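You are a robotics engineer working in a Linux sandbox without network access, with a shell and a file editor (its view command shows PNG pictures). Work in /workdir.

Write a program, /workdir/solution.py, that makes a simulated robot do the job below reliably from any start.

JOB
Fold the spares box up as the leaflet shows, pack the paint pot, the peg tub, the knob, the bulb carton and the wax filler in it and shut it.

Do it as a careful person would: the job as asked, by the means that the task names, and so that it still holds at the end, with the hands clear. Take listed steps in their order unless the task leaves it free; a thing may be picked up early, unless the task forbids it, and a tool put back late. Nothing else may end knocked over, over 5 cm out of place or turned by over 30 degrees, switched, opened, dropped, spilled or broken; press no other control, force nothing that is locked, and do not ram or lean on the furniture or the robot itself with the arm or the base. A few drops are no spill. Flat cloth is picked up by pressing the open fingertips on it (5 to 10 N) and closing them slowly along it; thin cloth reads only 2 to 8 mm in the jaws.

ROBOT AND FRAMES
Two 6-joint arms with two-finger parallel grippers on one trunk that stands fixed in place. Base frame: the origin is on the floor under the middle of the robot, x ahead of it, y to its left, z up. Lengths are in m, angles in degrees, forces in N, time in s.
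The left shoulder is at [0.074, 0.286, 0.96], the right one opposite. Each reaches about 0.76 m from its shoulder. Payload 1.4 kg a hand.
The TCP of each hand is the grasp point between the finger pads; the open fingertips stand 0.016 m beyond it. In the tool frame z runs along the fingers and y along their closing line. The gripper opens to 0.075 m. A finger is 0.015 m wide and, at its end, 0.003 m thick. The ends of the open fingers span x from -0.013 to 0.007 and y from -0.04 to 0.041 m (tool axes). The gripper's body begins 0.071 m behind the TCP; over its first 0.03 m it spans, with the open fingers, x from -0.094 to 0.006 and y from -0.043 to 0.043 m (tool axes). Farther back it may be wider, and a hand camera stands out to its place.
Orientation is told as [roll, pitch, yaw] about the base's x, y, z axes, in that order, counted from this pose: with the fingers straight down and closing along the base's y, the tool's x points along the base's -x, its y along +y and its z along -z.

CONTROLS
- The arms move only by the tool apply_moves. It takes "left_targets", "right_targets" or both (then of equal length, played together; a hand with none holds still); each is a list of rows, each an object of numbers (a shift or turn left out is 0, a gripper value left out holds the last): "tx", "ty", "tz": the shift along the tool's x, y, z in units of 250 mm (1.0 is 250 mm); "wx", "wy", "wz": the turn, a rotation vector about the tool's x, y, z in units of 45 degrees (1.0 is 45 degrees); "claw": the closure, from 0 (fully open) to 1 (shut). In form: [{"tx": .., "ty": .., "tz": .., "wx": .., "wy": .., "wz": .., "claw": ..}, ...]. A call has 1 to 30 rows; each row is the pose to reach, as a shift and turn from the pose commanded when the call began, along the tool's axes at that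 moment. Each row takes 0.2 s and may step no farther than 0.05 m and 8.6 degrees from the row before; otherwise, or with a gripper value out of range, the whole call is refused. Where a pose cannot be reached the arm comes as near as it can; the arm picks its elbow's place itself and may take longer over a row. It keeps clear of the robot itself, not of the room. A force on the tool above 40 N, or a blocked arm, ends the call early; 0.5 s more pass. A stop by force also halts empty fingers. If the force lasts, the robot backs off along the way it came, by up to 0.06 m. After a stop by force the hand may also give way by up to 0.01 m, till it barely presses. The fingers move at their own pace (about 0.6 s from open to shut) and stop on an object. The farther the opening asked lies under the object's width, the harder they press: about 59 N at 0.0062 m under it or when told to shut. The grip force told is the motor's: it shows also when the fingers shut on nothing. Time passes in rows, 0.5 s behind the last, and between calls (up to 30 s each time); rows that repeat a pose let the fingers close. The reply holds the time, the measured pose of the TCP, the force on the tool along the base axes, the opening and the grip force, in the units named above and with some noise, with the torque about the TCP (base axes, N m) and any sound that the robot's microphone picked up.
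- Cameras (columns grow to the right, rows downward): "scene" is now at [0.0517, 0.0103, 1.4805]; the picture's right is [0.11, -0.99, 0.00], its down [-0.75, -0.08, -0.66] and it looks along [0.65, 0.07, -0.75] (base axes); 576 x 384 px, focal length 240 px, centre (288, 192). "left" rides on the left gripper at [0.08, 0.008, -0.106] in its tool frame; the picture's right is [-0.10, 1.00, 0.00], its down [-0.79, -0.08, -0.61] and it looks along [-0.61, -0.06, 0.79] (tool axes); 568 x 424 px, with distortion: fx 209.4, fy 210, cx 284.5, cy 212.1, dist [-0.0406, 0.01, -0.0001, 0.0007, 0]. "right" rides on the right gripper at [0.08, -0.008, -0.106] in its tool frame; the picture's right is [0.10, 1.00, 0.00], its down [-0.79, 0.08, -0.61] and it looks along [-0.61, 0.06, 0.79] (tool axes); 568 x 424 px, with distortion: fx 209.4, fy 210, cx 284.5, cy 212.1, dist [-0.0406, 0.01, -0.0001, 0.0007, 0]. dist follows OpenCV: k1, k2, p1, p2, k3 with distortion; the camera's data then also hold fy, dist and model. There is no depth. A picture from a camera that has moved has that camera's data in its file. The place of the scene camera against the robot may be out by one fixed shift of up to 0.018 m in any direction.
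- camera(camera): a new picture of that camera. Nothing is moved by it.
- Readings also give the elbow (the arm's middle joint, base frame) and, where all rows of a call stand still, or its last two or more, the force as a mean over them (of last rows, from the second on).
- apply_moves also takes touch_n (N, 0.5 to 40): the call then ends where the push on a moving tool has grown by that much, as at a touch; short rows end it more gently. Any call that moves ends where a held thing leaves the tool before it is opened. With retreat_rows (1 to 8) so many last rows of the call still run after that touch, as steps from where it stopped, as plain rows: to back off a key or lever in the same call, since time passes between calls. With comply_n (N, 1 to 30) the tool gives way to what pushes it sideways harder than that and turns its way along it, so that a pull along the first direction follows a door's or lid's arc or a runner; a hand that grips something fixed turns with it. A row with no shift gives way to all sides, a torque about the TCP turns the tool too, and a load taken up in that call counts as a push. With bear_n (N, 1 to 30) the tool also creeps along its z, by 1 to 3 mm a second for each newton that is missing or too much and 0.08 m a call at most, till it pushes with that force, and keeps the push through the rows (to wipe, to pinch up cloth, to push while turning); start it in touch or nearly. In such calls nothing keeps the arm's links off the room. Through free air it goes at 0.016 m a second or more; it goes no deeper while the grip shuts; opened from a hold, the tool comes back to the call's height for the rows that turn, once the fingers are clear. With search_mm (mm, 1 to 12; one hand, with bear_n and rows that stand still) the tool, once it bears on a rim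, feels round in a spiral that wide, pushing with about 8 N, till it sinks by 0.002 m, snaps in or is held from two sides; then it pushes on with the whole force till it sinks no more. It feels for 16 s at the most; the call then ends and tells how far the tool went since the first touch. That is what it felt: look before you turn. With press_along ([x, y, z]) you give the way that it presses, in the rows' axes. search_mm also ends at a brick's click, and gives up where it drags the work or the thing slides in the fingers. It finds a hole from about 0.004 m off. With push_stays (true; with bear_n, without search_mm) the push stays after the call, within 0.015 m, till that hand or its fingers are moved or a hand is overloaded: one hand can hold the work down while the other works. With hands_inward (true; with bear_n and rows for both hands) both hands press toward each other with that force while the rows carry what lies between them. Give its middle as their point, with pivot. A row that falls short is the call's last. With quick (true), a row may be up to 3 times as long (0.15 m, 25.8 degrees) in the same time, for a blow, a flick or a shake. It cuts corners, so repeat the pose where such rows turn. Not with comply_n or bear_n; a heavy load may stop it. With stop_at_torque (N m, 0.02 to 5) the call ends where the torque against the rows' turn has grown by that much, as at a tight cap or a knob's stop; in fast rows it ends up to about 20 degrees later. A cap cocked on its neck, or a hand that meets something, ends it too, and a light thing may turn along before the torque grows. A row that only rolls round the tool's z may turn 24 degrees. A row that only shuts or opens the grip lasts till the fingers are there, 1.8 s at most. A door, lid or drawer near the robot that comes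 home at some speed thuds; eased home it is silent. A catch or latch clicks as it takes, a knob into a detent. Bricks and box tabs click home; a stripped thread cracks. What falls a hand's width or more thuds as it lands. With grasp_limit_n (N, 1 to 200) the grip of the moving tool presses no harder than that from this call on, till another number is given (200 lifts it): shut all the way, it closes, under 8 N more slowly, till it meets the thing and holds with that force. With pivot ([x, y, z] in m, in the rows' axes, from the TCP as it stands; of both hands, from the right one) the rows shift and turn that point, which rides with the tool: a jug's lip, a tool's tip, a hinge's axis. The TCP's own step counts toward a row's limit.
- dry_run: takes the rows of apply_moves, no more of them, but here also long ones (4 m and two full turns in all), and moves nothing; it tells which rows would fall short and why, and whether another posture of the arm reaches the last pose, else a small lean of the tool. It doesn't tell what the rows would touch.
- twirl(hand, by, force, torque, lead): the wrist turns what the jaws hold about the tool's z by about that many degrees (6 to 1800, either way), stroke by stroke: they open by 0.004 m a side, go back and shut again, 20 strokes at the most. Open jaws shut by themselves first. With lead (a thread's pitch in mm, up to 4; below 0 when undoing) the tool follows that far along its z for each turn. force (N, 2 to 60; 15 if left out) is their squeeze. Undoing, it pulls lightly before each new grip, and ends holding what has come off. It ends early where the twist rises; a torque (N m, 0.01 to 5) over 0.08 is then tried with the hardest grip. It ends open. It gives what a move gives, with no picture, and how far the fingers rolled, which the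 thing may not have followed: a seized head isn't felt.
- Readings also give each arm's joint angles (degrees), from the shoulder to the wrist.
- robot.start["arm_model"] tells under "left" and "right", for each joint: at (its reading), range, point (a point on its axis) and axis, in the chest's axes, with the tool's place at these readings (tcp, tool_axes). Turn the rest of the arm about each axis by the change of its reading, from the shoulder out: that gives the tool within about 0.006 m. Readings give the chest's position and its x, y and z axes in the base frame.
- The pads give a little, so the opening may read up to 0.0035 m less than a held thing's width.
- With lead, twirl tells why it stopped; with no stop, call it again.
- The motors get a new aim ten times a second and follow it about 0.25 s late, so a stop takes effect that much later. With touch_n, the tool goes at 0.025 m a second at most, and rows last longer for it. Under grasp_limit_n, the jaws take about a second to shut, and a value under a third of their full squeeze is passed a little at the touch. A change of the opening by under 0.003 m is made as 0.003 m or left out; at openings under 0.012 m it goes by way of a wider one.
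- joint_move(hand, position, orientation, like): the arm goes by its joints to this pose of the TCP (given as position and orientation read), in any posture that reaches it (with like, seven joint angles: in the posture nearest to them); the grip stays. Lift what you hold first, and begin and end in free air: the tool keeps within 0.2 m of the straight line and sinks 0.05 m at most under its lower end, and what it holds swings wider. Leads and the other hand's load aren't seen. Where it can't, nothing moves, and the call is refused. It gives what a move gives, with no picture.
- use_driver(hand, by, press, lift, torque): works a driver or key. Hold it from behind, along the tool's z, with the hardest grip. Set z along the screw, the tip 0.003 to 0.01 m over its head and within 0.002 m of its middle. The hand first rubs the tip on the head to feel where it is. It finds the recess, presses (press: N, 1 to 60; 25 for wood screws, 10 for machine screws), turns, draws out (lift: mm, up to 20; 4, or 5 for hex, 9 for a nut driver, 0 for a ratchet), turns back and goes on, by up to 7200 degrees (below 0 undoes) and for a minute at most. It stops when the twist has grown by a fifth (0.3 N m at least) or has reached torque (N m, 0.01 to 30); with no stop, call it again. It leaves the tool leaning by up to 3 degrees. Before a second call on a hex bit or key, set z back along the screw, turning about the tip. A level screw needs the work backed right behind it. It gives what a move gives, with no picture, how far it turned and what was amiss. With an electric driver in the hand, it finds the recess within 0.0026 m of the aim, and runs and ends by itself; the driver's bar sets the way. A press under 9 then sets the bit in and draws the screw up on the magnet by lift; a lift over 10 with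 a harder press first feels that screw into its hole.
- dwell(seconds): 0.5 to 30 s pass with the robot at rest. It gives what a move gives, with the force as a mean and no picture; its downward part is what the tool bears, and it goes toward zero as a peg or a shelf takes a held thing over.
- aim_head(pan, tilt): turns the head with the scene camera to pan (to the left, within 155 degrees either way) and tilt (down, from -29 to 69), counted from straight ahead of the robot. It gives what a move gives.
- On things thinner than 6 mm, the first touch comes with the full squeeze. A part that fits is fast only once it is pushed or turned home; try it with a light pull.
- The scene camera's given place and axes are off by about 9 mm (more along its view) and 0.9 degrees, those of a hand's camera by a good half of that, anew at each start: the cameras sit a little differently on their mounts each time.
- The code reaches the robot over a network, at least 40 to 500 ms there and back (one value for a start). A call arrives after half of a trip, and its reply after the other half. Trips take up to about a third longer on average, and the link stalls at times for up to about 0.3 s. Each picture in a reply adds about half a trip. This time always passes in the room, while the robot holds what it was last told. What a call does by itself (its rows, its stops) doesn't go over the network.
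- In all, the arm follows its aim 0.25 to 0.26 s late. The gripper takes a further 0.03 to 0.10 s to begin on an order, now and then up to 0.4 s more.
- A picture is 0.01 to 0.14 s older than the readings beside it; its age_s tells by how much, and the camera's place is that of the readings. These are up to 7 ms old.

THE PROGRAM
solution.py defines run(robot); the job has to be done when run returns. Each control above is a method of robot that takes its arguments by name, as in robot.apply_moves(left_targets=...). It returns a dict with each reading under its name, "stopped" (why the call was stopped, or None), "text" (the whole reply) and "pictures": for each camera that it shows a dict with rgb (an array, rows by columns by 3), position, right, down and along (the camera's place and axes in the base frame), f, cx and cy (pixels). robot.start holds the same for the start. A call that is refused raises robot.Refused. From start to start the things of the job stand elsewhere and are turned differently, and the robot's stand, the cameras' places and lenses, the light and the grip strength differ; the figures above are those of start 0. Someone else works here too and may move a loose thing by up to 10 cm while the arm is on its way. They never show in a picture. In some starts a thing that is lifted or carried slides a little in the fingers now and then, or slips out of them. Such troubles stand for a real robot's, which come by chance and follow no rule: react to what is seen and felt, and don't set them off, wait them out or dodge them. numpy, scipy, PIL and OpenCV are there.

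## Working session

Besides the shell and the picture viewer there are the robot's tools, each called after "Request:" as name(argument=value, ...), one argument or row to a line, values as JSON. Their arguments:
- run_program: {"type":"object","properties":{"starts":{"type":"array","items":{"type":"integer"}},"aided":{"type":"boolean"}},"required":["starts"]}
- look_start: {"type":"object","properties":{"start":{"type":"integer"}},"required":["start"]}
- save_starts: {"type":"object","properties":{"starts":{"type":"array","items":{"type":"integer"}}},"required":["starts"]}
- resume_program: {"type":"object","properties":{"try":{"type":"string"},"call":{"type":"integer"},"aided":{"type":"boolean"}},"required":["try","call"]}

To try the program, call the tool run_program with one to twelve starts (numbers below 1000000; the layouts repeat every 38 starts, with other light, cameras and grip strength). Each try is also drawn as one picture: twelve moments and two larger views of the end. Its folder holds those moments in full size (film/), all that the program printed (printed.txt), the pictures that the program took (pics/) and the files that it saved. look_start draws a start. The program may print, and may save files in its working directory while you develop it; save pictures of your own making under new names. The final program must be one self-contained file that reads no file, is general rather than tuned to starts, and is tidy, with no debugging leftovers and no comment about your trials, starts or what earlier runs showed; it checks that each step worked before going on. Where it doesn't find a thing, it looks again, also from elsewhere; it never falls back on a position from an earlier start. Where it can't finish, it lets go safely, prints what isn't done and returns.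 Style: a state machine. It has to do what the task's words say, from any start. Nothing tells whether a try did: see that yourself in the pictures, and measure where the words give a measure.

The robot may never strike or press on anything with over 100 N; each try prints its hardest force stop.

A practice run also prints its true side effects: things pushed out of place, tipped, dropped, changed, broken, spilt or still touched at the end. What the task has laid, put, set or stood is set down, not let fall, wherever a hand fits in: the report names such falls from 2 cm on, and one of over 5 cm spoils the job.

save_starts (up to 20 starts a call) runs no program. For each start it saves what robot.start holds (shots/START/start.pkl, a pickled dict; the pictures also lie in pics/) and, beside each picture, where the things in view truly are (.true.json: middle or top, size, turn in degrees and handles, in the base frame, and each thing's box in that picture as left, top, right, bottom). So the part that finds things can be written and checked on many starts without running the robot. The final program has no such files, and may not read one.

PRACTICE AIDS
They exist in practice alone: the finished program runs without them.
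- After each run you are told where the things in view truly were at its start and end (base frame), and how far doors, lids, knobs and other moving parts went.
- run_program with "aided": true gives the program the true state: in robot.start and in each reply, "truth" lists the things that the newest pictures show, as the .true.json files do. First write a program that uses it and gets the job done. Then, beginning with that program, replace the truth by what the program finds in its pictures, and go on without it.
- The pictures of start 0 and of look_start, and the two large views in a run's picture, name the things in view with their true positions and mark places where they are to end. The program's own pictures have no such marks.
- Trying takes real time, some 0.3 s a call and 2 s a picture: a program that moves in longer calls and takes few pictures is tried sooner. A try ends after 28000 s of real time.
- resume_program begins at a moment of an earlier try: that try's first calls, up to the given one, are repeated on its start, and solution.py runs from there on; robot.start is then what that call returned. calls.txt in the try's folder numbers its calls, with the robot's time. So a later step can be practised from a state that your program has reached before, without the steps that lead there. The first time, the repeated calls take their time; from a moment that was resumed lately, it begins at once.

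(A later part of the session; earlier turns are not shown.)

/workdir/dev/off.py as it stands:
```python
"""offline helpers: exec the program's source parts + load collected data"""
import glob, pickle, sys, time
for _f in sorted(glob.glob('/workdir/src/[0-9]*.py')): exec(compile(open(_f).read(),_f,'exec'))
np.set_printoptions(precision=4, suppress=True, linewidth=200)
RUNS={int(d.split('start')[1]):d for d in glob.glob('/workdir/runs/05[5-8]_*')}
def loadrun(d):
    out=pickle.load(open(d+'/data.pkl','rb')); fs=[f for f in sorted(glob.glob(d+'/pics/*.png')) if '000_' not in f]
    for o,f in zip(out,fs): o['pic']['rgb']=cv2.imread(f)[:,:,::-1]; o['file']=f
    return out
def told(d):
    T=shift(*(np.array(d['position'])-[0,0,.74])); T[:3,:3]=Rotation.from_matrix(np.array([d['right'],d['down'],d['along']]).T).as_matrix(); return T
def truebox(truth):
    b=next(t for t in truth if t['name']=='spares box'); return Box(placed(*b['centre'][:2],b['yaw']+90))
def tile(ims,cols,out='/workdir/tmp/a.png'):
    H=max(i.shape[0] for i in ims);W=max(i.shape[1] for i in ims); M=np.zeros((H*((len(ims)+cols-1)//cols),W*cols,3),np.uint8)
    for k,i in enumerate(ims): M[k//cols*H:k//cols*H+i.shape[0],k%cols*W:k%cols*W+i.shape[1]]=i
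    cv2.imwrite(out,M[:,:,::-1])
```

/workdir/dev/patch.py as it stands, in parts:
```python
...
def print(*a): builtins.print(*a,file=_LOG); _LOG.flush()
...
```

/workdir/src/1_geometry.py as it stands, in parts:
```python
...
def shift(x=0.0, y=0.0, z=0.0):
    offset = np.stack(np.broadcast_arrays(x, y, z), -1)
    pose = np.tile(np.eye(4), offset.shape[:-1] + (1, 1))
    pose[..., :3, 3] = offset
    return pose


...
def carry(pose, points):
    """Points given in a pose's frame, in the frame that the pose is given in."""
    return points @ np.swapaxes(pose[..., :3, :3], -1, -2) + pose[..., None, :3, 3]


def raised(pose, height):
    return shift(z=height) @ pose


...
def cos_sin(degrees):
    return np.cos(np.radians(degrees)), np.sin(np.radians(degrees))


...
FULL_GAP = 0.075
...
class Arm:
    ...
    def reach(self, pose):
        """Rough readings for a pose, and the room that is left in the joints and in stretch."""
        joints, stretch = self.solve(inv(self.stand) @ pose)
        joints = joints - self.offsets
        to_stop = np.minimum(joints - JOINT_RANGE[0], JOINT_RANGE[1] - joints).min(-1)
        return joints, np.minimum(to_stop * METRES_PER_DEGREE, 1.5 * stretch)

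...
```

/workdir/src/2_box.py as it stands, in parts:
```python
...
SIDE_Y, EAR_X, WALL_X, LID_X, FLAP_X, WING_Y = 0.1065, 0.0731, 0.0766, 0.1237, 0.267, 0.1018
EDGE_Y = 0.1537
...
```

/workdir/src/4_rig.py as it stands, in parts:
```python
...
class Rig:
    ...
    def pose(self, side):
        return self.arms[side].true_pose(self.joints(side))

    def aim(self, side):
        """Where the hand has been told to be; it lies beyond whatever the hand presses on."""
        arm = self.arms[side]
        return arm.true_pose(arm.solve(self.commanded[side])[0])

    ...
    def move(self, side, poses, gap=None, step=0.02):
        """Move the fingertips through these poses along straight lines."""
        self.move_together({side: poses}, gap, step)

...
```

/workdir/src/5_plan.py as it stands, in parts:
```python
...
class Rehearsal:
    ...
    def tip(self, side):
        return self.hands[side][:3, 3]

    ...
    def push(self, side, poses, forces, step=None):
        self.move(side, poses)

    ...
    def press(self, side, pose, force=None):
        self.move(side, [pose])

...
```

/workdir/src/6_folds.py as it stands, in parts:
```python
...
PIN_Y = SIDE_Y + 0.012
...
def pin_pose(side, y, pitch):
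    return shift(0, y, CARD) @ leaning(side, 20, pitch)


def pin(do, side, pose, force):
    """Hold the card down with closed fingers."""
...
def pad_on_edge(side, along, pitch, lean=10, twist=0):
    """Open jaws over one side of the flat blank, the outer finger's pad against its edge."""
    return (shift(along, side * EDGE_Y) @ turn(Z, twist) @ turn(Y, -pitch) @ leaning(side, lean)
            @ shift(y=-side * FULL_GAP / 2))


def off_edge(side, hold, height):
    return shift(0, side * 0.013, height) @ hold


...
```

```bash
cd /workdir; cat src/4_rig.py; cat tmp/a1.py tmp/x1.py
```

```text
# ---------------------------------------------------------------------------------------------
# The robot: moves and pictures in the work frame
# ---------------------------------------------------------------------------------------------

ROW_TURN = 7.5
HEAD_PANS, HEAD_TILT = (0, 25, -25), 62
OPEN_TIPS = np.array([[0.005, -0.0395, -0.001], [0.005, 0.0395, -0.001]])


def told_pose(data):
    """The pose that a picture's own data give for its camera."""
    pose = shift(*np.subtract(data['position'], TABLE_GUESS * Z))
    axes = np.array([data['right'], data['down'], data['along']]).T
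    pose[:3, :3] = Rotation.from_matrix(axes).as_matrix()
    return pose


def between(start, end, fraction):
    change = vector_from(inv(start) @ end)
    return start @ pose_from(change * fraction)


def rows_needed(start, end, step):
    change = vector_from(inv(start) @ end)
    return max(1, int(np.ceil(max(norm(change[:3]) / step, np.degrees(norm(change[3:])) / ROW_TURN))))


class Rig:
    """Moves the hands to where they should truly be, and takes pictures with true poses."""

    def __init__(self, robot):
        self.robot = robot
        self.reading = robot.start
        self.arms = {side: Arm(side) for side in (LEFT, RIGHT)}
        self.commanded = {side: self.read_pose(side) for side in self.arms}
        self.camera_seats = {side: inv(self.read_pose(side)) @ told_pose(robot.start['pictures'][arm.name])
                             for side, arm in self.arms.items()}
        self.scene_error = np.eye(4)
        self.colours = {}
        self.sounds = ''

    def note(self, reply):
        self.reading = reply
        self.sounds += reply['text'].partition('heard:')[2].partition('\n')[0]

    def read_pose(self, side):
        name = self.arms[side].name
        attitude = np.eye(4)
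        attitude[:3, :3] = Rotation.from_euler('xyz', self.reading[f'{name}_orientation'], True).as_matrix()
        place = np.subtract(self.reading[f'{name}_position'], TABLE_GUESS * Z)
        return shift(*place) @ attitude @ DOWN @ TIP_FROM_TCP

    def joints(self, side):
        return self.arms[side].solve(self.read_pose(side))[0]

    def pose(self, side):
        return self.arms[side].true_pose(self.joints(side))

    def aim(self, side):
        """Where the hand has been told to be; it lies beyond whatever the hand presses on."""
        arm = self.arms[side]
        return arm.true_pose(arm.solve(self.commanded[side])[0])

    def gap(self, side):
        return self.reading[f'{self.arms[side].name}_finger_gap']

    def grip_force(self, side):
        return self.reading[f'{self.arms[side].name}_grip_force']

    def upward_force(self, side):
        return self.reading[f'{self.arms[side].name}_contact_force'][2]

    def resync(self, side, share=1.0):
        """Take the measured pose for the commanded one, where that is no longer known."""
        self.commanded[side] = between(self.commanded[side], self.read_pose(side), share)

    def rows(self, side, poses, gap):
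        origin, rows = inv(self.commanded[side] @ inv(TIP_FROM_TCP)), []
        for pose in poses:
            change = vector_from(origin @ pose @ inv(TIP_FROM_TCP)) / np.repeat([0.25, np.pi / 4], 3)
            rows.append(dict(zip(('tx', 'ty', 'tz', 'wx', 'wy', 'wz'), change.tolist())))
            if gap is not None:
                rows[-1]['claw'] = float(np.clip(1 - gap / FULL_GAP, 0, 1))
        return rows

    def send(self, paths, gap=None, **options):
        """Play poses, given as readings, by one hand or both. Returns why they were stopped."""
        for first in range(0, max(map(len, paths.values())), 30):
            parts = {side: poses[first:first + 30] for side, poses in paths.items()}
            targets = {f'{SIDE_NAME[side]}_targets': self.rows(side, poses, gap)
                       for side, poses in parts.items()}
            try:
                self.note(self.robot.apply_moves(**targets, **options))
            except self.robot.Refused as refusal:
                raise Setback(f'a move was refused: {refusal}') from None
            stopped = self.reading['stopped']
            self.commanded |= {side: poses[-1] for side, poses in parts.items()}
            for side, name in SIDE_NAME.items():
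                if (f'{name} hand out of reach' in self.reading['text']
                        or stopped and (side in parts or f'{name} hand' in stopped)):
                    self.resync(side)
            shortfalls = re.findall(r'short by ([\d.]+) m', self.reading['text'])
            if stopped or any(float(shortfall) > 0.012 for shortfall in shortfalls):
                return stopped or 'out of reach'
        return None

    def move(self, side, poses, gap=None, step=0.02):
        """Move the fingertips through these poses along straight lines."""
        self.move_together({side: poses}, gap, step)

    def move_together(self, paths, gap=None, step=0.02):
        dense = {side: [self.aim(side)] for side in paths}
        for poses in zip(*paths.values()):
            legs = [(rows, rows[-1], pose) for rows, pose in zip(dense.values(), poses)]
            count = max(rows_needed(start, end, step) for _, start, end in legs)
            for rows, start, end in legs:
                rows += [between(start, end, (k + 1) / count) for k in range(count)]
        for side, rows in dense.items():
            arm = self.arms[side]
            dense[side] = arm.links(np.array([arm.nearest_joints(row) for row in rows[1:]]))[-1]
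        stopped = self.send(dense, gap)
        if stopped and not ('held thing' in stopped and gap is not None):
            raise Setback(f'a move was stopped: {stopped}')
        if stopped:  # the robot takes card that yields between moving jaws for a lost load
            self.move_together({side: poses[-1:] for side, poses in paths.items()}, gap, step)

    def swing(self, side, route, gap=None):
        """Move through a list of joint angles, evenly in the joints."""
        arm, dense = self.arms[side], []
        for start, end in zip([arm.solve(self.commanded[side])[0]] + route[:-1], route):
            fine = arm.links(np.linspace(start, end, 11))[-1]
            changes = np.array([vector_from(change) for change in inv(fine[:-1]) @ fine[1:]])
            count = 10 * max(norm(changes[:, :3], axis=1).max() / 0.04,
                             np.degrees(norm(changes[:, 3:], axis=1).max()) / ROW_TURN)
            dense += list(np.linspace(start, end, int(count) + 2)[1:])
        stopped = self.send({side: arm.links(np.array(dense + dense[-1:]))[-1]}, gap)
        if stopped:
            raise Setback(f'the {arm.name} arm was stopped: {stopped}')
        self.resync(side, 0.3)

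    def jaws(self, side, gap, force=200):
        self.send({side: [self.commanded[side]]}, gap, grasp_limit_n=force)
        return self.gap(side)

    def wait(self, seconds):
        self.note(self.robot.dwell(seconds=seconds))

    def aim_head(self, pan):
        self.note(self.robot.aim_head(pan=pan, tilt=HEAD_TILT))

    def camera_pose(self, side, joints):
        arm = self.arms[side]
        return arm.true_pose(joints) @ self.camera_seats[side] @ arm.mount

    def picture(self, side=None):
        """A picture from a hand's camera, or from the scene camera."""
        name = self.arms[side].name if side else 'scene'
        data = self.robot.camera(camera=name)['pictures'][name]
        if side:
            joints = self.arms[side].solve(told_pose(data) @ inv(self.camera_seats[side]))[0]
            picture = Picture(data, self.camera_pose(side, joints), joints)
            for way in (1, -1):
                finger = (FINGER_HULL + Y * self.gap(side) / 2) * [1, way, 1]
                picture.fingers |= picture.silhouette(carry(self.arms[side].true_pose(joints), finger))
        else:
            picture = Picture(data, told_pose(data) @ self.scene_error)
        return picture.set_colours(self.colours[side]) if side in self.colours else picture


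# ---------------------------------------------------------------------------------------------
# Calibration: the flat blank serves as the target
# ---------------------------------------------------------------------------------------------

FIXED_CREASES = [1e-3] * (len(BLANK.names) - 1)


def sight_blank(picture, blank):
    """The camera's pose as the flat blank shows it, and a weight matrix for it; or None."""
    told = picture.pose
    for x, y in itertools.product((0, 0.035, -0.035), repeat=2):
        picture.pose = shift(x, y) @ told
        picture.set_colours(picture.card_colours(blank))
        _, poses, information = fit_box(blank, [picture], np.r_[1e-6, 1e-6, 1e-4, FIXED_CREASES],
                                        [(0.03, 0.08)], (0.04, 0.04, 0.03, 0.02, 0.01, 0.005, 0.003, 0.003))
        found, expected = agreement(blank, [picture], poses).sum(1)
        if found > max(70, 0.8 * expected):
            spread = inv(information[-6:, -6:]) + np.diag(np.repeat([0.0006, 0.002], 3) ** 2)
            return poses[0], np.linalg.cholesky(inv(spread)).T
    picture.pose = told
    return None


def fingertip_pixels(pictures):
    """Where a hand's open fingertips show: they alone stay dark in all of its pictures."""
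    brightness = np.percentile([picture.rgb.mean(2) for picture in pictures], 80, axis=0)
    column, row = np.int32(pictures[0].centre) - [0, 62]
    tips = []
    for left in (column - 95, column):
        patch = cv2.resize(brightness[row:row + 100, left:left + 95].astype(np.float32), None,
                           fx=4, fy=4, interpolation=cv2.INTER_CUBIC)
        dark = patch < (np.percentile(patch[-120:], 10) + np.median(patch[:200])) / 2
        rows, columns = np.nonzero(largest_part(dark))
        end = rows < rows.min() + 10
        tips.append([left + (columns[end].mean() + 0.5) / 4 - 0.5, row + rows.min() / 4 - 0.5])
    return np.array(tips)


def calibrate(rig, sightings, fingertips):
    """Set the arms' errors from sightings (side, picture, pose, weights) and fingertip pixels."""
    def misfit(x):
        stand = pose_from(np.r_[x[:3] * 0.02, 0, 0, x[3] * 0.02])
        misfits = [x]
        for (side, arm), errors in zip(rig.arms.items(), x[4:].reshape(2, -1)):
            arm.set_errors(ERROR_MEAN + ERROR_SPREAD * errors, stand)
            own = [sighting[1:] for sighting in sightings if sighting[0] == side]
            if not own:
                continue
            pictures, seen, weights = zip(*own)
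            seen, told = np.array(seen), rig.camera_pose(side, np.array([p.joints for p in pictures]))
            turns = Rotation.from_matrix(seen[:, :3, :3] @ inv(told[:, :3, :3])).as_rotvec()
            misfits.append(np.einsum('nij,nj->ni', weights, np.c_[(seen - told)[:, :3, 3], turns]).ravel())
            if side in fingertips:
                pixels = pictures[0].project(OPEN_TIPS, rig.camera_seats[side] @ arm.mount)
                misfits.append((pixels - fingertips[side]).ravel() / 0.7)
        return np.concatenate(misfits)

    best = least_squares(misfit, np.zeros(4 + 2 * len(ERROR_MEAN)), loss='soft_l1', f_scale=3,
                         ftol=1e-4).x
    return misfit(best)[len(best):]


import sys,pickle,glob,zlib
exec(open('dev/off.py').read())
for run,lo,hi in [(a.split(':')[0],*map(int,a.split(':')[1].split('-'))) for a in sys.argv[1:]]:
    d=glob.glob('runs/'+run)[0]; print(run)
    L=pickle.load(open(d+'/looks.pkl','rb')); M=pickle.load(open(d+'/moves.pkl','rb'))
    ev=[]
    for l in L:
        c=l['pics'][0]['call']
        if lo<=c<=hi: ev.append((c,'%s %s %s'%(l['kind'],np.round(place_of(l['truth'][0]),3) if l['truth'][0] is not None else None,{k:round(v,1) for k,v in l['truth'][1].items() if abs(v)>.5})))
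    for n,side,cmd,rd,F,T in M:
        if lo<=n<=hi: ev.append((n,'%s cmd %s lag %s F %s'%('LR'[side<0],np.round(cmd[:3,3],3),np.int32(np.round((rd-cmd)[:3,3]*1e3)),np.int32(F))))
    for e in sorted(ev,key=lambda e:e[0]): print(' ',*e)
def experiment(job,do,r):
    side,pitch,along=1,30,0
    def rep(tag):
        P=inv(do.box.pose)@r.pose(-side); t=carry(P,np.array([[0,-side*.0375,0]]))[0]; n=D.n; r.picture(-side); _,A,tilt=true_box(n)
        print(tag,'tip',np.round((t-[0,-side*EDGE_Y,0])*1e3,1),'lean %.1f'%np.degrees(np.arcsin(P[2,1])),'F',np.int32(do.box.pose[:3,:3].T@r.reading[SIDE_NAME[-side]+'_contact_force']),'tilt',tilt,{SHORT[k]:round(v,1) for k,v in A.items() if abs(v)>.6})
    hold = pad_on_edge(-side, along, pitch)
    do.reach(-side, off_edge(-side, hold, 0.06), FULL_GAP)
    pinned = pin(do, side, pin_pose(side, side * PIN_Y, 15), 18)
    do.move(-side, [off_edge(-side, hold, 0.012)]); rep('above')
    do.press(-side, off_edge(-side, hold, 0), 3); rep('down')
    for f in (0,4,8): do.push(-side, [hold], [[0, side * f, -3]], 0.008); rep('push %d'%f)
    for angle in (0,2,4,6,8,12,16):
        angles=np.array([angle*1.]); squeeze=8
        cos, sin = cos_sin(angles)
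        radius, raising = SIDE_Y + EDGE_Y, np.minimum(angles / 12, 2)
        poses = (shift(0, side * radius * (1 - cos), radius * sin) @ [pad_on_edge(-side, along, pitch + 0.5 * angle, 10 - 0.4 * angle) for angle in angles])
        forces = np.c_[0 * cos, side * (squeeze * cos + raising * sin), raising * cos - squeeze * sin]
        do.push(-side, list(poses), forces, 0.008); rep('lift %d'%angle)
```

```bash
cd /workdir; python3 tmp/a1.py 083_start12:121-133 083_start12:319-331 083_start12:344-356; python3 tmp/a1.py 083_start31:40-100 | head -70; cat src/1_geometry.py | sed -n 95,272p
```

```text
083_start12
  121 R cmd [0.436 0.091 0.069] lag [0 1 1] F [0 0 0]
  122 L cmd [0.318 0.326 0.064] lag [0 4 1] F [0 1 0]
  123 look [ 0.376  0.207 21.281] {}
  125 L cmd [0.316 0.303 0.018] lag [0 2 0] F [0 0 0]
  126 L cmd [ 0.327  0.33  -0.025] lag [ -8 -19  31] F [-2  0 18]
  127 R cmd [0.437 0.09  0.021] lag [ 0 -1  1] F [-3 -3  0]
  128 R cmd [ 0.429  0.082 -0.002] lag [ 4  3 12] F [-1  0  3]
  129 R cmd [0.415 0.112 0.001] lag [ 11 -13   9] F [-1 -3  3]
  130 R cmd [0.404 0.129 0.004] lag [ 20 -24   7] F [ 3 -3  1]
  131 R cmd [0.393 0.146 0.008] lag [ 35 -38   4] F [ 5 -4  3]
  132 R cmd [0.401 0.167 0.078] lag [ 1 -2 -5] F [ 0  0 -2]
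  133 L cmd [0.319 0.311 0.005] lag [-1 -2  3] F [-1  0  0]
083_start12
  319 R cmd [0.453 0.103 0.068] lag [-1 -2  1] F [1 0 0]
  320 L cmd [0.358 0.348 0.059] lag [2 3 2] F [0 0 0]
  321 look [ 0.434  0.235 18.194] {'left front ear': 0.6, 'wall top': -0.8, 'front wall': 0.7, 'right front ear': 0.7}
  323 L cmd [0.381 0.334 0.014] lag [-1 -2  0] F [0 0 1]
  324 L cmd [ 0.338  0.343 -0.027] lag [32 -5 29] F [-2  1 21]
  325 R cmd [0.456 0.104 0.02 ] lag [1 1 2] F [-2 -3  1]
  326 R cmd [ 0.447  0.095 -0.005] lag [ 7  4 15] F [0 1 4]
  327 R cmd [ 0.433  0.126 -0.002] lag [ 17 -17  11] F [-1 -4  3]
  328 R cmd [0.421 0.144 0.002] lag [ 26 -23   9] F [ 4 -2  2]
  329 R cmd [0.41  0.162 0.006] lag [ 38 -40   5] F [ 1 -6  4]
  330 R cmd [0.42  0.184 0.081] lag [ 1 -2 -6] F [1 0 0]
  331 L cmd [0.37  0.338 0.002] lag [ 1 -1  2] F [1 1 3]
083_start12
  344 R cmd [0.453 0.105 0.068] lag [ 1 -3  2] F [ 0 -1  0]
  345 L cmd [0.353 0.347 0.057] lag [-1  3  0] F [-1 -1  0]
  346 look [ 0.434  0.235 18.194] {'left front ear': 0.6, 'wall top': -0.8, 'front wall': 0.7, 'right front ear': 0.7}
  348 L cmd [0.381 0.336 0.013] lag [-2  0 -1] F [-1 -1  0]
  349 L cmd [ 0.327  0.34  -0.029] lag [41 -4 31] F [-3  0 24]
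  350 R cmd [0.456 0.105 0.02 ] lag [2 1 4] F [0 0 1]
  351 R cmd [ 0.447  0.096 -0.005] lag [ 6  5 15] F [-4 -2  5]
  352 R cmd [ 0.433  0.127 -0.002] lag [ 17 -18  11] F [ 0 -1  5]
  353 R cmd [0.422 0.145 0.002] lag [ 26 -25   9] F [ 3 -1  1]
  354 R cmd [0.41  0.163 0.006] lag [ 38 -41   5] F [ 0 -8  4]
  355 R cmd [0.421 0.185 0.081] lag [ 2  0 -5] F [1 1 0]
  356 L cmd [0.369 0.337 0.002] lag [ 2 -1  2] F [-1  0  2]
083_start31
  41 R cmd [ 0.373 -0.249  0.268] lag [-1 -1  1] F [2 0 1]
  42 L cmd [0.369 0.289 0.275] lag [ 0  2 -1] F [0 0 0]
  43 inspect [  0.327   0.082 -19.48 ] {}
  44 R cmd [ 0.291 -0.459  0.309] lag [0 2 0] F [0 0 0]
  46 L cmd [0.28  0.451 0.327] lag [ 0 -2 -1] F [0 0 0]
  48 L cmd [0.414 0.174 0.058] lag [0 5 0] F [1 0 0]
  49 look [  0.327   0.082 -19.331] {}
  51 R cmd [ 0.313 -0.072  0.058] lag [ 3 -3  4] F [0 0 0]
  52 look [  0.327   0.082 -19.53 ] {}
  54 L cmd [0.413 0.178 0.02 ] lag [2 0 2] F [0 0 1]
  55 L cmd [0.412 0.179 0.004] lag [ 2 -1  3] F [0 0 2]
  56 L cmd [0.406 0.164 0.004] lag [ 7 10  2] F [-1  1  2]
  57 R cmd [ 0.313 -0.07   0.02 ] lag [3 0 1] F [0 0 1]
  58 R cmd [ 0.313 -0.072  0.004] lag [3 2 3] F [-2 -1  2]
  59 R cmd [ 0.319 -0.057  0.004] lag [ 1 -3  3] F [1 0 1]
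  60 L cmd [0.399 0.147 0.007] lag [10 17 -1] F [0 3 1]
  60 R cmd [ 0.335 -0.034  0.011] lag [-13 -21  -4] F [-1 -3  0]
  61 L cmd [0.401 0.149 0.008] lag [ 8 16 -1] F [0 3 0]
  61 R cmd [ 0.34  -0.034  0.011] lag [-18 -21  -4] F [-5 -4  1]
  62 L cmd [0.403 0.151 0.008] lag [ 6 14 -1] F [-2  2  1]
  62 R cmd [ 0.345 -0.034  0.011] lag [-21 -22  -3] F [-3 -6  0]
  63 L cmd [0.405 0.152 0.008] lag [ 7 13  0] F [0 3 0]
  63 R cmd [ 0.351 -0.034  0.011] lag [-22 -22  -3] F [-5 -4  2]
  64 L cmd [0.407 0.154 0.008] lag [ 5 13  0] F [ 0  3 -1]
  64 R cmd [ 0.356 -0.034  0.011] lag [-21 -22  -3] F [-2 -4  1]
  65 L cmd [0.409 0.155 0.007] lag [ 5 13  1] F [0 3 1]
  65 R cmd [ 0.361 -0.034  0.011] lag [-21 -23  -2] F [-3 -4  0]
  66 L cmd [0.411 0.157 0.007] lag [ 5 12  1] F [3 1 1]
  66 R cmd [ 0.366 -0.034  0.011] lag [-19 -24  -2] F [-3 -5  1]
  67 L cmd [0.413 0.159 0.006] lag [ 4 13  2] F [-1  2  2]
  67 R cmd [ 0.372 -0.033  0.01 ] lag [-18 -23  -2] F [-3 -4  1]
  68 L cmd [0.415 0.16  0.006] lag [ 4 14  2] F [0 2 0]
  68 R cmd [ 0.377 -0.033  0.01 ] lag [-16 -23  -2] F [-2 -4  1]
  69 L cmd [0.416 0.161 0.005] lag [ 3 12  2] F [-3  1  2]
  69 R cmd [ 0.382 -0.032  0.01 ] lag [-17 -24  -2] F [-3 -6  1]
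  70 L cmd [0.418 0.163 0.005] lag [ 3 13  3] F [0 1 2]
  70 R cmd [ 0.388 -0.032  0.01 ] lag [-17 -25  -2] F [-4 -5  1]
  71 L cmd [0.42  0.164 0.004] lag [ 2 12  3] F [0 2 3]
  71 R cmd [ 0.393 -0.031  0.01 ] lag [-15 -26  -1] F [2 0 1]
  72 L cmd [0.422 0.166 0.004] lag [ 1 13  3] F [-1  2  1]
  72 R cmd [ 0.398 -0.03   0.01 ] lag [-13 -25  -1] F [-3 -5  0]
  73 L cmd [0.423 0.167 0.004] lag [ 1 11  4] F [0 0 3]
  73 R cmd [ 0.403 -0.03   0.01 ] lag [-16 -26  -1] F [-5 -6  2]
  74 L cmd [0.425 0.168 0.003] lag [ 0 11  4] F [1 0 4]
  74 R cmd [ 0.409 -0.029  0.01 ] lag [-13 -28  -1] F [-4 -7  1]
  75 L cmd [0.427 0.169 0.003] lag [-1 10  4] F [0 2 3]
  75 R cmd [ 0.414 -0.028  0.009] lag [-11 -29  -1] F [-4 -6  0]
  76 L cmd [0.428 0.17  0.003] lag [-1 10  5] F [0 1 4]
  76 R cmd [ 0.419 -0.027  0.009] lag [-10 -28  -1] F [-5 -7  0]
  77 L cmd [0.429 0.204 0.068] lag [-1 -1 -6] F [0 0 0]
  77 R cmd [ 0.416 -0.063  0.069] lag [ 3 -2 -5] F [4 3 0]
  78 R cmd [ 0.373 -0.249  0.268] lag [ 2  1 -2] F [0 1 0]
  79 L cmd [0.369 0.289 0.275] lag [ 2 -1 -3] F [0 0 0]
  80 inspect [ 0.378  0.083 -1.559] {}
  81 R cmd [ 0.291 -0.459  0.309] lag [ 0  2 -2] F [ 0  0 -2]
  83 L cmd [0.28  0.451 0.327] lag [-1 -1  0] F [1 0 2]
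  85 R cmd [ 0.379 -0.067  0.063] lag [2 0 2] F [0 0 0]
  86 L cmd [0.373 0.207 0.063] lag [2 1 3] F [0 0 1]
  87 look [ 0.378  0.083 -1.559] {}
  89 L cmd [0.388 0.185 0.019] lag [0 0 1] F [0 0 0]
  90 L cmd [ 0.333  0.214 -0.028] lag [ 41 -21  32] F [ 0  0 17]
  91 R cmd [ 0.379 -0.067  0.015] lag [2 0 1] F [-2 -1  0]
  92 R cmd [ 0.374 -0.071 -0.001] lag [2 2 5] F [-1  0  2]
  93 R cmd [ 0.379 -0.041  0.003] lag [ -1 -10   2] F [-3 -4  3]
  94 R cmd [ 0.383 -0.023  0.008] lag [ -5 -27  -3] F [-4 -5  4]
  95 R cmd [ 0.386 -0.005  0.015] lag [ -7 -43  -9] F [-1 -7  4]
  96 R cmd [0.392 0.011 0.074] lag [-12 -54 -24] F [ 1 -5 -1]
  97 R cmd [0.385 0.087 0.178] lag [  3 -49  11] F [-2 -9  3]
  99 R cmd [ 0.39  -0.015  0.026] lag [ -9 -33 -11] F [-1 -4  1]
def unit(vectors):
    return vectors / (norm(vectors, axis=-1, keepdims=True) + 1e-12)


def dot(vectors, others):
    return (vectors * others).sum(-1)


def cos_sin(degrees):
    return np.cos(np.radians(degrees)), np.sin(np.radians(degrees))


# ---------------------------------------------------------------------------------------------
# The arms
# ---------------------------------------------------------------------------------------------

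FULL_GAP = 0.075
TIP_FROM_TCP = shift(z=0.016)
UPPER_ARM, FOREARM, FOREARM_DROP, WRIST = 0.264, 0.245, 0.06, 0.074
TIP_FROM_WRIST = np.array([0.044, 0.0, 0.1823])
WRIST_TO_TOOL = np.array([[0, 0, 1, 0], [0, 1, 0, 0], [-1, 0, 0, 0], [0, 0, 0, 1.0]])
JOINT_RANGE = np.array([[-148, -88, 2, -88, 2, -118], [173, 118, 175, 88, 178, 118.0]])
EASY_RANGE = JOINT_RANGE + [[1, 1, 22, 1, 1, 1], [-1] * 6]  # nor is the elbow quite straight
BEAM_FRONT, BEAM_TOP, FOOT_TOP = 0.177, 0.875 - TABLE_GUESS, 0.99 - TABLE_GUESS
JOINT_STIFFNESS = np.radians([80, 80, 80, 10, 10, 10])  # N m for each degree
METRES_PER_DEGREE = 0.0025  # weighs the room left in a joint against a clearance

# Balls (x, y, z, radius) in the hand frame: the gripper's body, the wrist and the camera.
HAND_BALLS = np.array([
    [-0.020, -0.022, -0.108, 0.028], [-0.020, 0.022, -0.108, 0.028],
    [-0.068, -0.022, -0.108, 0.028], [-0.068, 0.022, -0.108, 0.028],
    [-0.044, 0.0, -0.150, 0.035], [-0.044, 0.0, -0.195, 0.038],
    [0.040, 0.0, -0.130, 0.012], [0.085, 0.0, -0.128, 0.026]])
# One finger: x, distance outward from its pad, z, radius.
FINGER_BALLS = np.array([
    [-0.001, 0.001, -0.003, 0.004], [-0.005, 0.002, -0.015, 0.007], [0.0, 0.003, -0.032, 0.007],
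    [-0.022, 0.004, -0.032, 0.009], [-0.002, 0.008, -0.058, 0.010], [-0.042, 0.008, -0.058, 0.012]])
FINGER_HULL = np.array([
    [0.007, 0, 0.002], [-0.01, 0, 0.002], [0.007, 0.005, 0.002], [-0.01, 0.005, 0.002],
    [0.009, -0.001, -0.085], [0.009, 0.026, -0.085], [-0.08, 0, -0.085], [-0.08, 0.02, -0.085]])

# The errors of an arm's readings, with the mean and spread expected of each.
ERROR_MEAN = np.r_[[0] * 6, 0, 2, 2, 5, 5, 12, 0, 0, -0.0035, 0, -0.017, 0, [0] * 6]
ERROR_SPREAD = np.r_[[2.3] * 6,  # joint offsets
                     0.1, 4, 4, 5, 6, 6,  # sag, in degrees for each metre of the hand's lever
                     [0.006] * 3, 0.01, 0.01, 0.001,  # the arm's foot
                     [0.005] * 3, [0.006] * 3]  # the camera's mount


def hand_balls(gap):
    fingers = [FINGER_BALLS * [1, way, 1, 1] + [0, way * gap / 2, 0, 0] for way in (1, -1)]
    return np.vstack(fingers + [HAND_BALLS])


class Arm:
    """Closed-form kinematics of one arm, and what lies between its readings and the truth."""

    def __init__(self, side):
        self.side = side
        self.name = 'left' if side == LEFT else 'right'
        self.foot = np.array([0.06, 0.3 * side, 0.96 - TABLE_GUESS])
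        self.axes = np.array([-side * Z, Y, Y, Y, side * Z, -side * Z])
        self.set_errors(ERROR_MEAN, np.eye(4))

    def set_errors(self, errors, stand):
        self.offsets, self.sag = errors[:6], errors[6:12]
        self.stand = stand @ shift(*self.foot) @ pose_from(errors[12:18]) @ shift(*-self.foot)
        self.mount = pose_from(errors[18:])

    def links(self, joints):
        """The frames of the six joints, and that of the hand."""
        seats = (shift(*self.foot), shift(x=0.02), shift(z=UPPER_ARM),
                 shift(FOREARM, 0, FOREARM_DROP), shift(x=WRIST), WRIST_TO_TOOL)
        angles = np.moveaxis(joints - np.array([0, 0, 90, 0, 90, 0]), -1, 0)
        frames, frame = [], np.eye(4)
        for seat, axis, angle in zip(seats, self.axes, angles):
            frame = frame @ seat @ turn(axis, angle)
            frames.append(frame)
        return frames + [frame @ shift(*TIP_FROM_WRIST)]

    def solve(self, pose):
        """The joint angles for a hand pose, and how far the arm is from full stretch."""
        wrist = pose[..., :3, 3] - pose[..., :3, :3] @ TIP_FROM_WRIST - self.foot
        ahead = unit(wrist * [1, 1, 0])
        across = np.cross(Z, ahead)
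        tool_x, fingers = pose[..., :3, 0], pose[..., :3, 2]
        dip = np.arctan2(-fingers[..., 2], (fingers * ahead).sum(-1))
        swing = np.arcsin(np.clip((fingers * across).sum(-1), -1, 1))
        out = (wrist * ahead).sum(-1) - 0.02 - WRIST * np.cos(dip)
        up = wrist[..., 2] + WRIST * np.sin(dip)
        a, b, c = UPPER_ARM, np.hypot(FOREARM, FOREARM_DROP), np.hypot(out, up)
        at_shoulder = np.arccos(np.clip((a * a + c * c - b * b) / (2 * a * c), -1, 1))
        at_elbow = np.arccos(np.clip((a * a + b * b - c * c) / (2 * a * b), -1, 1))
        shoulder = np.pi / 2 - np.arctan2(up, out) - at_shoulder
        elbow = np.pi / 2 + np.arctan2(FOREARM_DROP, FOREARM) - at_elbow
        unrolled = -ahead * np.sin(dip)[..., None] - Z * np.cos(dip)[..., None]
        roll = np.arctan2((tool_x * np.cross(fingers, unrolled)).sum(-1),
                          (tool_x * unrolled).sum(-1))
        joints = [-self.side * np.arctan2(ahead[..., 1], ahead[..., 0]), shoulder,
                  elbow + np.pi / 2, dip - shoulder - elbow, np.pi / 2 + self.side * swing,
                  -self.side * roll]
        return np.degrees(np.stack(joints, -1)), a + b - c

    def torques(self, joints, force, point=(0.0, 0.0, 0.0)):
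        """The torques about the joints of a force at a point of the hand."""
        *frames, hand = self.links(joints)
        point = carry(hand, np.array([point]))[..., 0, :]
        return np.stack([(np.cross(frame[..., :3, :3] @ axis, point - frame[..., :3, 3]) * force).sum(-1)
                         for frame, axis in zip(frames, self.axes)], -1)

    def misreading(self, joints):
        """By how much the joints truly stand off these readings."""
        return self.offsets + self.sag * self.torques(joints, -Z, (-0.03, 0.0, -0.126))

    def true_pose(self, joints):
        return self.stand @ self.links(joints + self.misreading(joints))[-1]

    def joints_for(self, pose):
        """The readings at which the hand truly is at a pose."""
        joints = self.solve(inv(self.stand) @ pose)[0]
        return joints - self.misreading(joints - self.offsets)

    def nearest_joints(self, pose):
        """The readings for a pose, or for a slightly different one if it is just out of reach."""
        def misfit(joints):
            return vector_from(inv(pose) @ self.true_pose(joints)) / np.repeat([0.012, 0.35], 3)

        joints = self.joints_for(pose)
        if (joints == np.clip(joints, *EASY_RANGE)).all():
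            return joints
        fit = least_squares(misfit, np.clip(joints, *EASY_RANGE), bounds=EASY_RANGE, ftol=1e-4)
        if norm(fit.fun) > 1:
            raise Setback(f'the {self.name} hand cannot reach')
        return fit.x

    def pushing(self, pose, force):
        """Where to aim the soft arm so that the fingertips stay at a pose and push with a force."""
        joints = self.nearest_joints(pose)
        return self.true_pose(joints + self.torques(joints, force) / JOINT_STIFFNESS)

    def digging(self, poses, ways):
        """How hard fingertips that rub these ways over the table are dug into it by friction, as
        the joints give. Near 1 they jam."""
        joints = self.reach(poses)[0]
        lifting = self.torques(joints, Z) / JOINT_STIFFNESS
        return dot(lifting, self.torques(joints, ways)) / dot(lifting, self.torques(joints, Z))

    def reach(self, pose):
        """Rough readings for a pose, and the room that is left in the joints and in stretch."""
        joints, stretch = self.solve(inv(self.stand) @ pose)
        joints = joints - self.offsets
        to_stop = np.minimum(joints - JOINT_RANGE[0], JOINT_RANGE[1] - joints).min(-1)
        return joints, np.minimum(to_stop * METRES_PER_DEGREE, 1.5 * stretch)

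    def balls(self, joints):
        """The middles and radii of balls that cover the hand and the forearm."""
        frames = self.links(joints)
        hand = np.vstack([[0.0, 0.0, -0.02, 0.02], HAND_BALLS])
        forearm = np.array([[0.0, 0, 0, 0.055], [0.08, 0, 0.055, 0.04], [0.16, 0, 0.06, 0.035],
                            [FOREARM, 0, FOREARM_DROP, 0.04]])
        middles = [carry(frames[-1], hand[:, :3]), carry(frames[2], forearm[:, :3])]
        return np.concatenate(middles, -2), np.r_[hand[:, 3], forearm[:, 3]]


def trunk_clearance(middles, radii):
    """How far balls are from the beam that carries the arms and from the arms' feet."""
    x, y, z = np.moveaxis(middles, -1, 0)
    beam = np.hypot(np.maximum(x - BEAM_FRONT, 0), np.maximum(z - BEAM_TOP, 0))
    foot = np.hypot(np.maximum(np.hypot(x - 0.06, abs(y) - 0.3) - 0.075, 0),
                    np.maximum(z - FOOT_TOP, 0))
    return (np.minimum(beam, foot) - radii).min(-1)


def ball_clearance(middles, radii, other_middles, other_radii):
    apart = norm(middles[..., :, None, :] - other_middles[..., None, :, :], axis=-1)
    return (apart - radii[:, None] - other_radii).min((-1, -2))
```

```bash
cd /workdir; ls runs/083_start12 | head -40; cat dev/build; sed -n 1,94p src/1_geometry.py; sed -n 1,60p src/2_box.py
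```

```text
calls.txt
film
film.png
log.txt
looks.pkl
moves.pkl
piclist.txt
pics
printed.txt
solution.py
state_039.pkl
state_046.pkl
state_076.pkl
state_083.pkl
state_113.pkl
state_120.pkl
state_138.pkl
state_145.pkl
state_175.pkl
state_182.pkl
state_212.pkl
state_219.pkl
state_237.pkl
state_244.pkl
state_274.pkl
state_281.pkl
state_311.pkl
state_318.pkl
state_336.pkl
state_343.pkl
state_361.pkl
state_368.pkl
state_386.pkl
state_393.pkl
state_411.pkl
state_418.pkl
state_436.pkl
state_443.pkl
#!/usr/bin/env python3
"""dev/build [final] [key=value ...] [resume=RUN:CALL] [exp=file]"""
import sys,glob,base64
src=''.join(open(f).read() for f in sorted(glob.glob('/workdir/src/[0-9]*.py')))
if sys.argv[1:]!=['final']:
    opt={k:(int(v) if v.lstrip('-').isdigit() else v) for k,v in (a.split('=') for a in sys.argv[1:])}; st=''
    if 'resume' in opt:
        r,c=opt['resume'].split(':'); d=sorted(glob.glob('/workdir/runs/%s*'%r))[0]; c=int(c); import pickle,zlib
        f=max((int(f.split('_')[-1][:-4]),f) for f in glob.glob(d+'/state_*.pkl') if int(f.split('_')[-1][:-4])<=c)[1]; S=pickle.loads(zlib.decompress(open(f,'rb').read()))
        for n,side,C,*_ in pickle.load(open(d+'/moves.pkl','rb')):
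            if S['n']<n<=c: S['rig']['commanded'][side]=C
        S['n']=c; st=base64.b64encode(zlib.compress(pickle.dumps(S))).decode(); print(f,S['state'])
    src+='\nOPT=%r\n'%opt+open('/workdir/dev/patch.py').read()+(open(opt['exp']).read() if 'exp' in opt else '')+'\nSTATE=%r\n'%st
compile(src,'s','exec'); open('/workdir/solution.py','w').write(src)
"""Fold the spares box as the leaflet shows, pack the five spares in it and shut it.

Lengths are in metres and angles in degrees; a pose is a 4 x 4 matrix. There are three frames:
  work frame  the robot's base frame, lowered so that z = 0 is the table top
  box frame   the middle of the box's floor, x towards the lid, y towards its left side
  hand frame  the tool's axes, midway between the fingertips
"""
import collections
import contextlib
import copy
import itertools
import re
from functools import partial

import cv2
import numpy as np
from numpy.linalg import inv, norm
from scipy.optimize import least_squares, minimize
from scipy.spatial.transform import Rotation

X, Y, Z = np.eye(3)
LEFT, RIGHT = 1, -1
DOWN = np.diag([-1.0, 1.0, -1.0, 1.0])  # a hand with its fingers straight down, closing along y
TABLE_GUESS = 0.74  # a common bench height; calibration measures the rest


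class Setback(Exception):
    """A step did not go as it should. The hands let go and the job is looked at afresh."""


# ---------------------------------------------------------------------------------------------
# Poses
# ---------------------------------------------------------------------------------------------

def shift(x=0.0, y=0.0, z=0.0):
    offset = np.stack(np.broadcast_arrays(x, y, z), -1)
    pose = np.tile(np.eye(4), offset.shape[:-1] + (1, 1))
    pose[..., :3, 3] = offset
    return pose


def turn(axis, degrees, about=(0.0, 0.0, 0.0)):
    angle = np.radians(degrees)[..., None, None]
    skew = np.cross(np.eye(3), axis)
    rotation = np.eye(3) + np.sin(angle) * skew + (1 - np.cos(angle)) * (skew @ skew)
    pose = np.tile(np.eye(4), np.shape(degrees) + (1, 1))
    pose[..., :3, :3] = rotation
    pose[..., :3, 3] = about - rotation @ about
    return pose


def placed(x, y, yaw):
    """A pose flat on the table."""
    return shift(x, y) @ turn(Z, yaw)


def place_of(pose):
    """The x, y and yaw of a pose that is flat on the table."""
    return np.array([pose[0, 3], pose[1, 3], np.degrees(np.arctan2(pose[1, 0], pose[0, 0]))])


def pose_from(vector):
    """A pose from a shift and a rotation vector in radians."""
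    pose = shift(*vector[:3])
    pose[:3, :3] = Rotation.from_rotvec(vector[3:]).as_matrix()
    return pose


def vector_from(pose):
    return np.r_[pose[:3, 3], Rotation.from_matrix(pose[:3, :3]).as_rotvec()]


def carry(pose, points):
    """Points given in a pose's frame, in the frame that the pose is given in."""
    return points @ np.swapaxes(pose[..., :3, :3], -1, -2) + pose[..., None, :3, 3]


def raised(pose, height):
    return shift(z=height) @ pose


def backed(pose, distance):
    """A hand pose drawn back along the fingers."""
    return pose @ shift(z=-distance)


def span(first, last, step=8.0):
    return np.linspace(first, last, int(np.ceil(abs(last - first) / step)) + 1)


def wrap(degrees, period=360.0):
    return (degrees + period / 2) % period - period / 2


# ---------------------------------------------------------------------------------------------
# The box: flat panels on creases
# ---------------------------------------------------------------------------------------------

CARD = 0.0028
SIDE_Y, EAR_X, WALL_X, LID_X, FLAP_X, WING_Y = 0.1065, 0.0731, 0.0766, 0.1237, 0.267, 0.1018
EDGE_Y = 0.1537
SIDE_NAME = {LEFT: 'left', RIGHT: 'right'}


def both_halves(half):
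    return half + [(x, -y) for x, y in reversed(half)]


def blank_panels():
    """Rows of name, parent, a point on the crease, the crease's axis and the flat outline."""
    rows = [
        ('floor', None, (0, 0), Z, both_halves([(-WALL_X, SIDE_Y), (WALL_X, SIDE_Y)])),
        ('front wall', 'floor', (-WALL_X, 0), Y, both_halves([(-0.1236, 0.107), (-WALL_X, 0.107)])),
        ('wall top', 'front wall', (-0.1236, 0), Y,
         both_halves([(-0.1304, 0.1035), (-0.1236, 0.1035)])),
        ('inner wall', 'wall top', (-0.1304, 0), Y,
         both_halves([(-0.1765, 0.101), (-0.1304, 0.1035)])),
        ('back wall', 'floor', (WALL_X, 0), -Y, both_halves([(WALL_X, 0.107), (LID_X, 0.107)])),
        ('lid', 'back wall', (LID_X, 0), -Y, both_halves([(LID_X, WING_Y), (FLAP_X, WING_Y)])),
        ('lid flap', 'lid', (FLAP_X, 0), -Y, both_halves([(FLAP_X, 0.0965), (0.3056, 0.087)]))]
    for side, name in SIDE_NAME.items():
        for part, parent, (x, y), axis, outline in (
                ('side', 'floor', (0, SIDE_Y), side * X,
                 [(-EAR_X, SIDE_Y), (-EAR_X, EDGE_Y), (EAR_X, EDGE_Y), (EAR_X, SIDE_Y)]),
                ('front ear', f'{name} side', (-EAR_X, 0), Y,
                 [(-0.134, 0.11), (-0.134, 0.142), (-0.1144, 0.1518), (-EAR_X, 0.1518),
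                  (-EAR_X, 0.11)]),
                ('back ear', f'{name} side', (EAR_X, 0), -Y,
                 [(EAR_X, 0.11), (EAR_X, 0.1518), (0.1076, 0.1518), (0.126, 0.142), (0.126, 0.11)]),
                ('lid wing', 'lid', (0, WING_Y), side * X,
                 [(0.1283, WING_Y), (0.1326, 0.115), (0.144, 0.126), (0.171, 0.141),
                  (0.244, 0.141), (0.2594, WING_Y)])):
            outline = [(u, side * v) for u, v in outline][::side]
            rows.append((f'{name} {part}', parent, (x, side * y), axis, outline))
    return rows


class Blank:
    """The cut of the blank, with points along the panels' edges for matching to pictures."""

    def __init__(self):
        self.names, parents, points, axes, outlines = zip(*blank_panels())
        self.parents = [None if name is None else self.names.index(name) for name in parents]
        self.pivots = np.array([(x, y, CARD / 2) for x, y in points])
        self.axes = np.array(axes)
        self.carried_by = np.eye(len(self.names), dtype=bool)
        self.borders = np.tile([0.0, 0.0, -1.0], (len(self.names), 6, 1))
        self.corners, edges = [], []
        for panel, outline in enumerate(outlines):
            if panel:
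                self.carried_by[panel] |= self.carried_by[self.parents[panel]]
            corners = np.array([(x, y, CARD / 2) for x, y in outline])
            self.corners.append(corners)
            for k, (start, end) in enumerate(zip(corners, np.roll(corners, -1, 0))):
```

```bash
cd /workdir; grep -n "def leaning" -A12 src/*.py; cat > tmp/x2.py <<'EOF'
def experiment(job,do,r):
    side,along=1,0
    def off(angle):
        P=inv(do.box.pose)@r.pose(-side); t=carry(P,np.array([[0,-side*.0375,0]]))[0]
        c,s=cos_sin(angle); R=SIDE_Y+EDGE_Y; e=np.array([along,side*(SIDE_Y-R*c),R*s])
        return '%s' % np.int32(np.round((t-e)*1e3)), np.degrees(np.arcsin(P[2,1]))
    pinned = pin(do, side, pin_pose(side, side * PIN_Y, 15), 18)
    for pitch,lean,sq,down,tw in VARIANTS:
        hold = pad_on_edge(-side, along, pitch, lean, tw)
        try:
            do.reach(-side, off_edge(-side, hold, 0.05), FULL_GAP)
            do.move(-side, [off_edge(-side, hold, 0.012)])
            do.press(-side, off_edge(-side, hold, 0), 2); out=['down '+off(0)[0]]
            for f in np.linspace(sq/3,sq,3): do.push(-side, [hold], [[0, side * f, -down]], 0.008)
            out.append('met %s lean %.0f'%off(0))
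            for angle in (0,1,2,3,5,8,12,20):
                angles=np.array([angle*1.]); squeeze=sq
                cos, sin = cos_sin(angles)
                radius, raising = SIDE_Y + EDGE_Y, np.minimum(angles / 12, 2)
                poses = (shift(0, side * radius * (1 - cos), radius * sin) @ [pad_on_edge(-side, along, pitch + 0.5 * angle, lean - 0.4 * angle, tw) for angle in angles])
                forces = np.c_[0 * cos, side * (squeeze * cos + raising * sin), raising * cos - squeeze * sin]
                do.push(-side, list(poses), forces, 0.008); out.append('%d:%s'%(angle,off(angle)[0]))
                if norm(do.tip(-side)-poses[-1][:3,3])>.022: out.append('SLIP'); break
            else:
                do.push(-side,[hold],[[0,side*3,0]],.012)
                do.move(-side,[off_edge(-side,hold,.01)])
            print(pitch,lean,sq,down,tw,' '.join(out))
            do.move(-side,[raised(inv(do.box.pose)@r.aim(-side),.02)])
        except Setback as e: print(pitch,lean,sq,e)
VARIANTS=[(40,10,9,4,0),(30,10,9,4,0),(30,0,9,4,0),(30,-6,9,4,0),(30,20,9,4,0),(30,10,5,3,0),(30,10,14,4,0),(22,10,9,4,0),(22,0,9,4,0),(40,0,9,4,0),(30,3,9,2,15),(30,3,9,2,-15)]
EOF
dev/build resume=083_start12:318 exp=tmp/x2.py
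```

```text
src/5_plan.py:12:def leaning(side, lean=0.0, pitch=0.0, yaw=0.0):
src/5_plan.py-13-    """A hand that leans out to one side, its fingers pitched forward, turned about their line."""
src/5_plan.py-14-    return turn(X, -side * lean) @ turn(Y, -pitch) @ turn(Z, yaw) @ DOWN
src/5_plan.py-15-
src/5_plan.py-16-
src/5_plan.py-17-def parked_pose(side):
src/5_plan.py-18-    """Out of the scene camera's view of the table."""
src/5_plan.py-19-    return shift(0.275, 0.455 * side, 0.315) @ turn(Z, 35 * side) @ leaning(side, pitch=35)
src/5_plan.py-20-
src/5_plan.py-21-
src/5_plan.py-22-def watching_pose(side):
src/5_plan.py-23-    """Out of the way, with the hand's camera on the place where the box is worked on."""
src/5_plan.py-24-    return shift(0.36, 0.03 + 0.27 * side, 0.27) @ turn(Z, -60 * side) @ leaning(side, pitch=25)
/workdir/runs/083_start12/state_318.pkl fold
```

Request:
resume_program(
  try="083_start12",
  call=318,
  aided=true,
)

```text
start 12: the program ran to its end; ended at 816 s after 130 calls; force stops 0; side effects: spares is still touched; picture: runs/084_start12/film.png
truly, at the start (base frame, m): spares box middle [0.418, 0.291, 0.741], turned -112.0 degrees; paint pot middle [0.64, -0.123, 0.77], turned -132.0 degrees; spares box inside top [0.419, 0.29, 0.743], turned -112.0 degrees; peg tub middle [0.567, -0.171, 0.765], turned -132.0 degrees; knob middle [0.575, -0.065, 0.766], turned -132.0 degrees; bulb carton middle [0.498, -0.106, 0.768], turned -124.0 degrees; wax filler middle [0.484, -0.011, 0.762], turned -137.0 degrees; spares box right side middle [0.369, 0.17, 0.741], turned to 0.0 degrees (shut 90.0, open 0.0); spares box right front ear middle [0.274, 0.208, 0.741], turned to -0.0 degrees (shut 90.0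, open 0.0); spares box right back ear middle [0.462, 0.133, 0.741], turned to 0.0 degrees (shut 90.0, open 0.0); spares box front wall middle [0.325, 0.328, 0.741], turned to -0.0 degrees (shut 90.0, open 0.0); spares box back wall middle [0.511, 0.253, 0.741], turned to -0.0 degrees (shut 90.0, open 0.0); spares box wall top middle [0.3, 0.338, 0.741], turned to -0.0 degrees (shut 90.0, open 0.0); spares box inner wall middle [0.276, 0.348, 0.741], turned to 0.0 degrees (shut 90.0, open 0.0); spares box right lid wing middle [0.557, 0.105, 0.741], turned to 0.0 degrees (shut 90.0, open 0.0); spares box lid middle [0.599, 0.217, 0.741], turned to 0.0 degrees (shut 90.0, open 0.0)
truly, at the end (base frame, m): spares box middle [0.373, 0.292, 0.741], turned -86.0 degrees; paint pot middle [0.64, -0.123, 0.77], turned -132.0 degrees; spares box inside top [0.375, 0.292, 0.743], turned -86.0 degrees; knob middle [0.575, -0.065, 0.766], turned -132.0 degrees; bulb carton middle [0.498, -0.106, 0.768], turned -124.0 degrees; wax filler middle [0.484, -0.011, 0.762], turned -137.0 degrees; spares box right back ear middle [0.482, 0.169, 0.742], turned to 0.1 degrees (shut 90.0, open 0.0); spares box right side middle [0.383, 0.162, 0.741], turned to -0.0 degrees (shut 90.0, open 0.0); spares box left side middle [0.364, 0.422, 0.742], turned to 1.2 degrees (shut 90.0, open 0.0); spares box front wall middle [0.273, 0.285, 0.742], turned to 0.6 degrees (shut 90.0, open 0.0); spares box back wall middle [0.473, 0.299, 0.741], turned to -0.0 degrees (shut 90.0, open 0.0); spares box left front ear middle [0.262, 0.414, 0.742], turned to 0.5 degrees (shut 90.0, open 0.0); spares box wall top middle [0.247, 0.283, 0.742], turned to -0.6 degrees (shut 90.0, open 0.0); spares box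 left back ear middle [0.464, 0.429, 0.742], turned to 0.1 degrees (shut 90.0, open 0.0); spares box inner wall middle [0.22, 0.281, 0.742], turned to -0.5 degrees (shut 90.0, open 0.0); spares box right lid wing middle [0.58, 0.186, 0.742], turned to 1.3 degrees (shut 90.0, open 0.0)
truly, parts that move: spares box right side turns from 90 (shut) to 0 (open) degrees: 0 at the start, -0.1 to 10.7 on the way, -0 at the end; spares box right front ear turns from 90 (shut) to 0 (open) degrees: -0 at the start, -0 to 0.7 on the way, 0.6 at the end; spares box right back ear turns from 90 (shut) to 0 (open) degrees: 0 at the start, 0 to 0.1 on the way, 0.1 at the end; spares box front wall turns from 90 (shut) to 0 (open) degrees: -0 at the start, -0 to 2.4 on the way, 0.6 at the end; spares box back wall turns from 90 (shut) to 0 (open) degrees: -0 at the start, -0 to 4.4 on the way, -0 at the end; spares box wall top turns from 90 (shut) to 0 (open) degrees: -0 at the start, -1 to -0 on the way, -0.6 at the end; spares box inner wall turns from 90 (shut) to 0 (open) degrees: 0 at the start, -0.6 to 0 on the way, -0.5 at the end; spares box right lid wing turns from 90 (shut) to 0 (open) degrees: 0 at the start, 0 to 1.4 on the way, 1.3 at the end
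```

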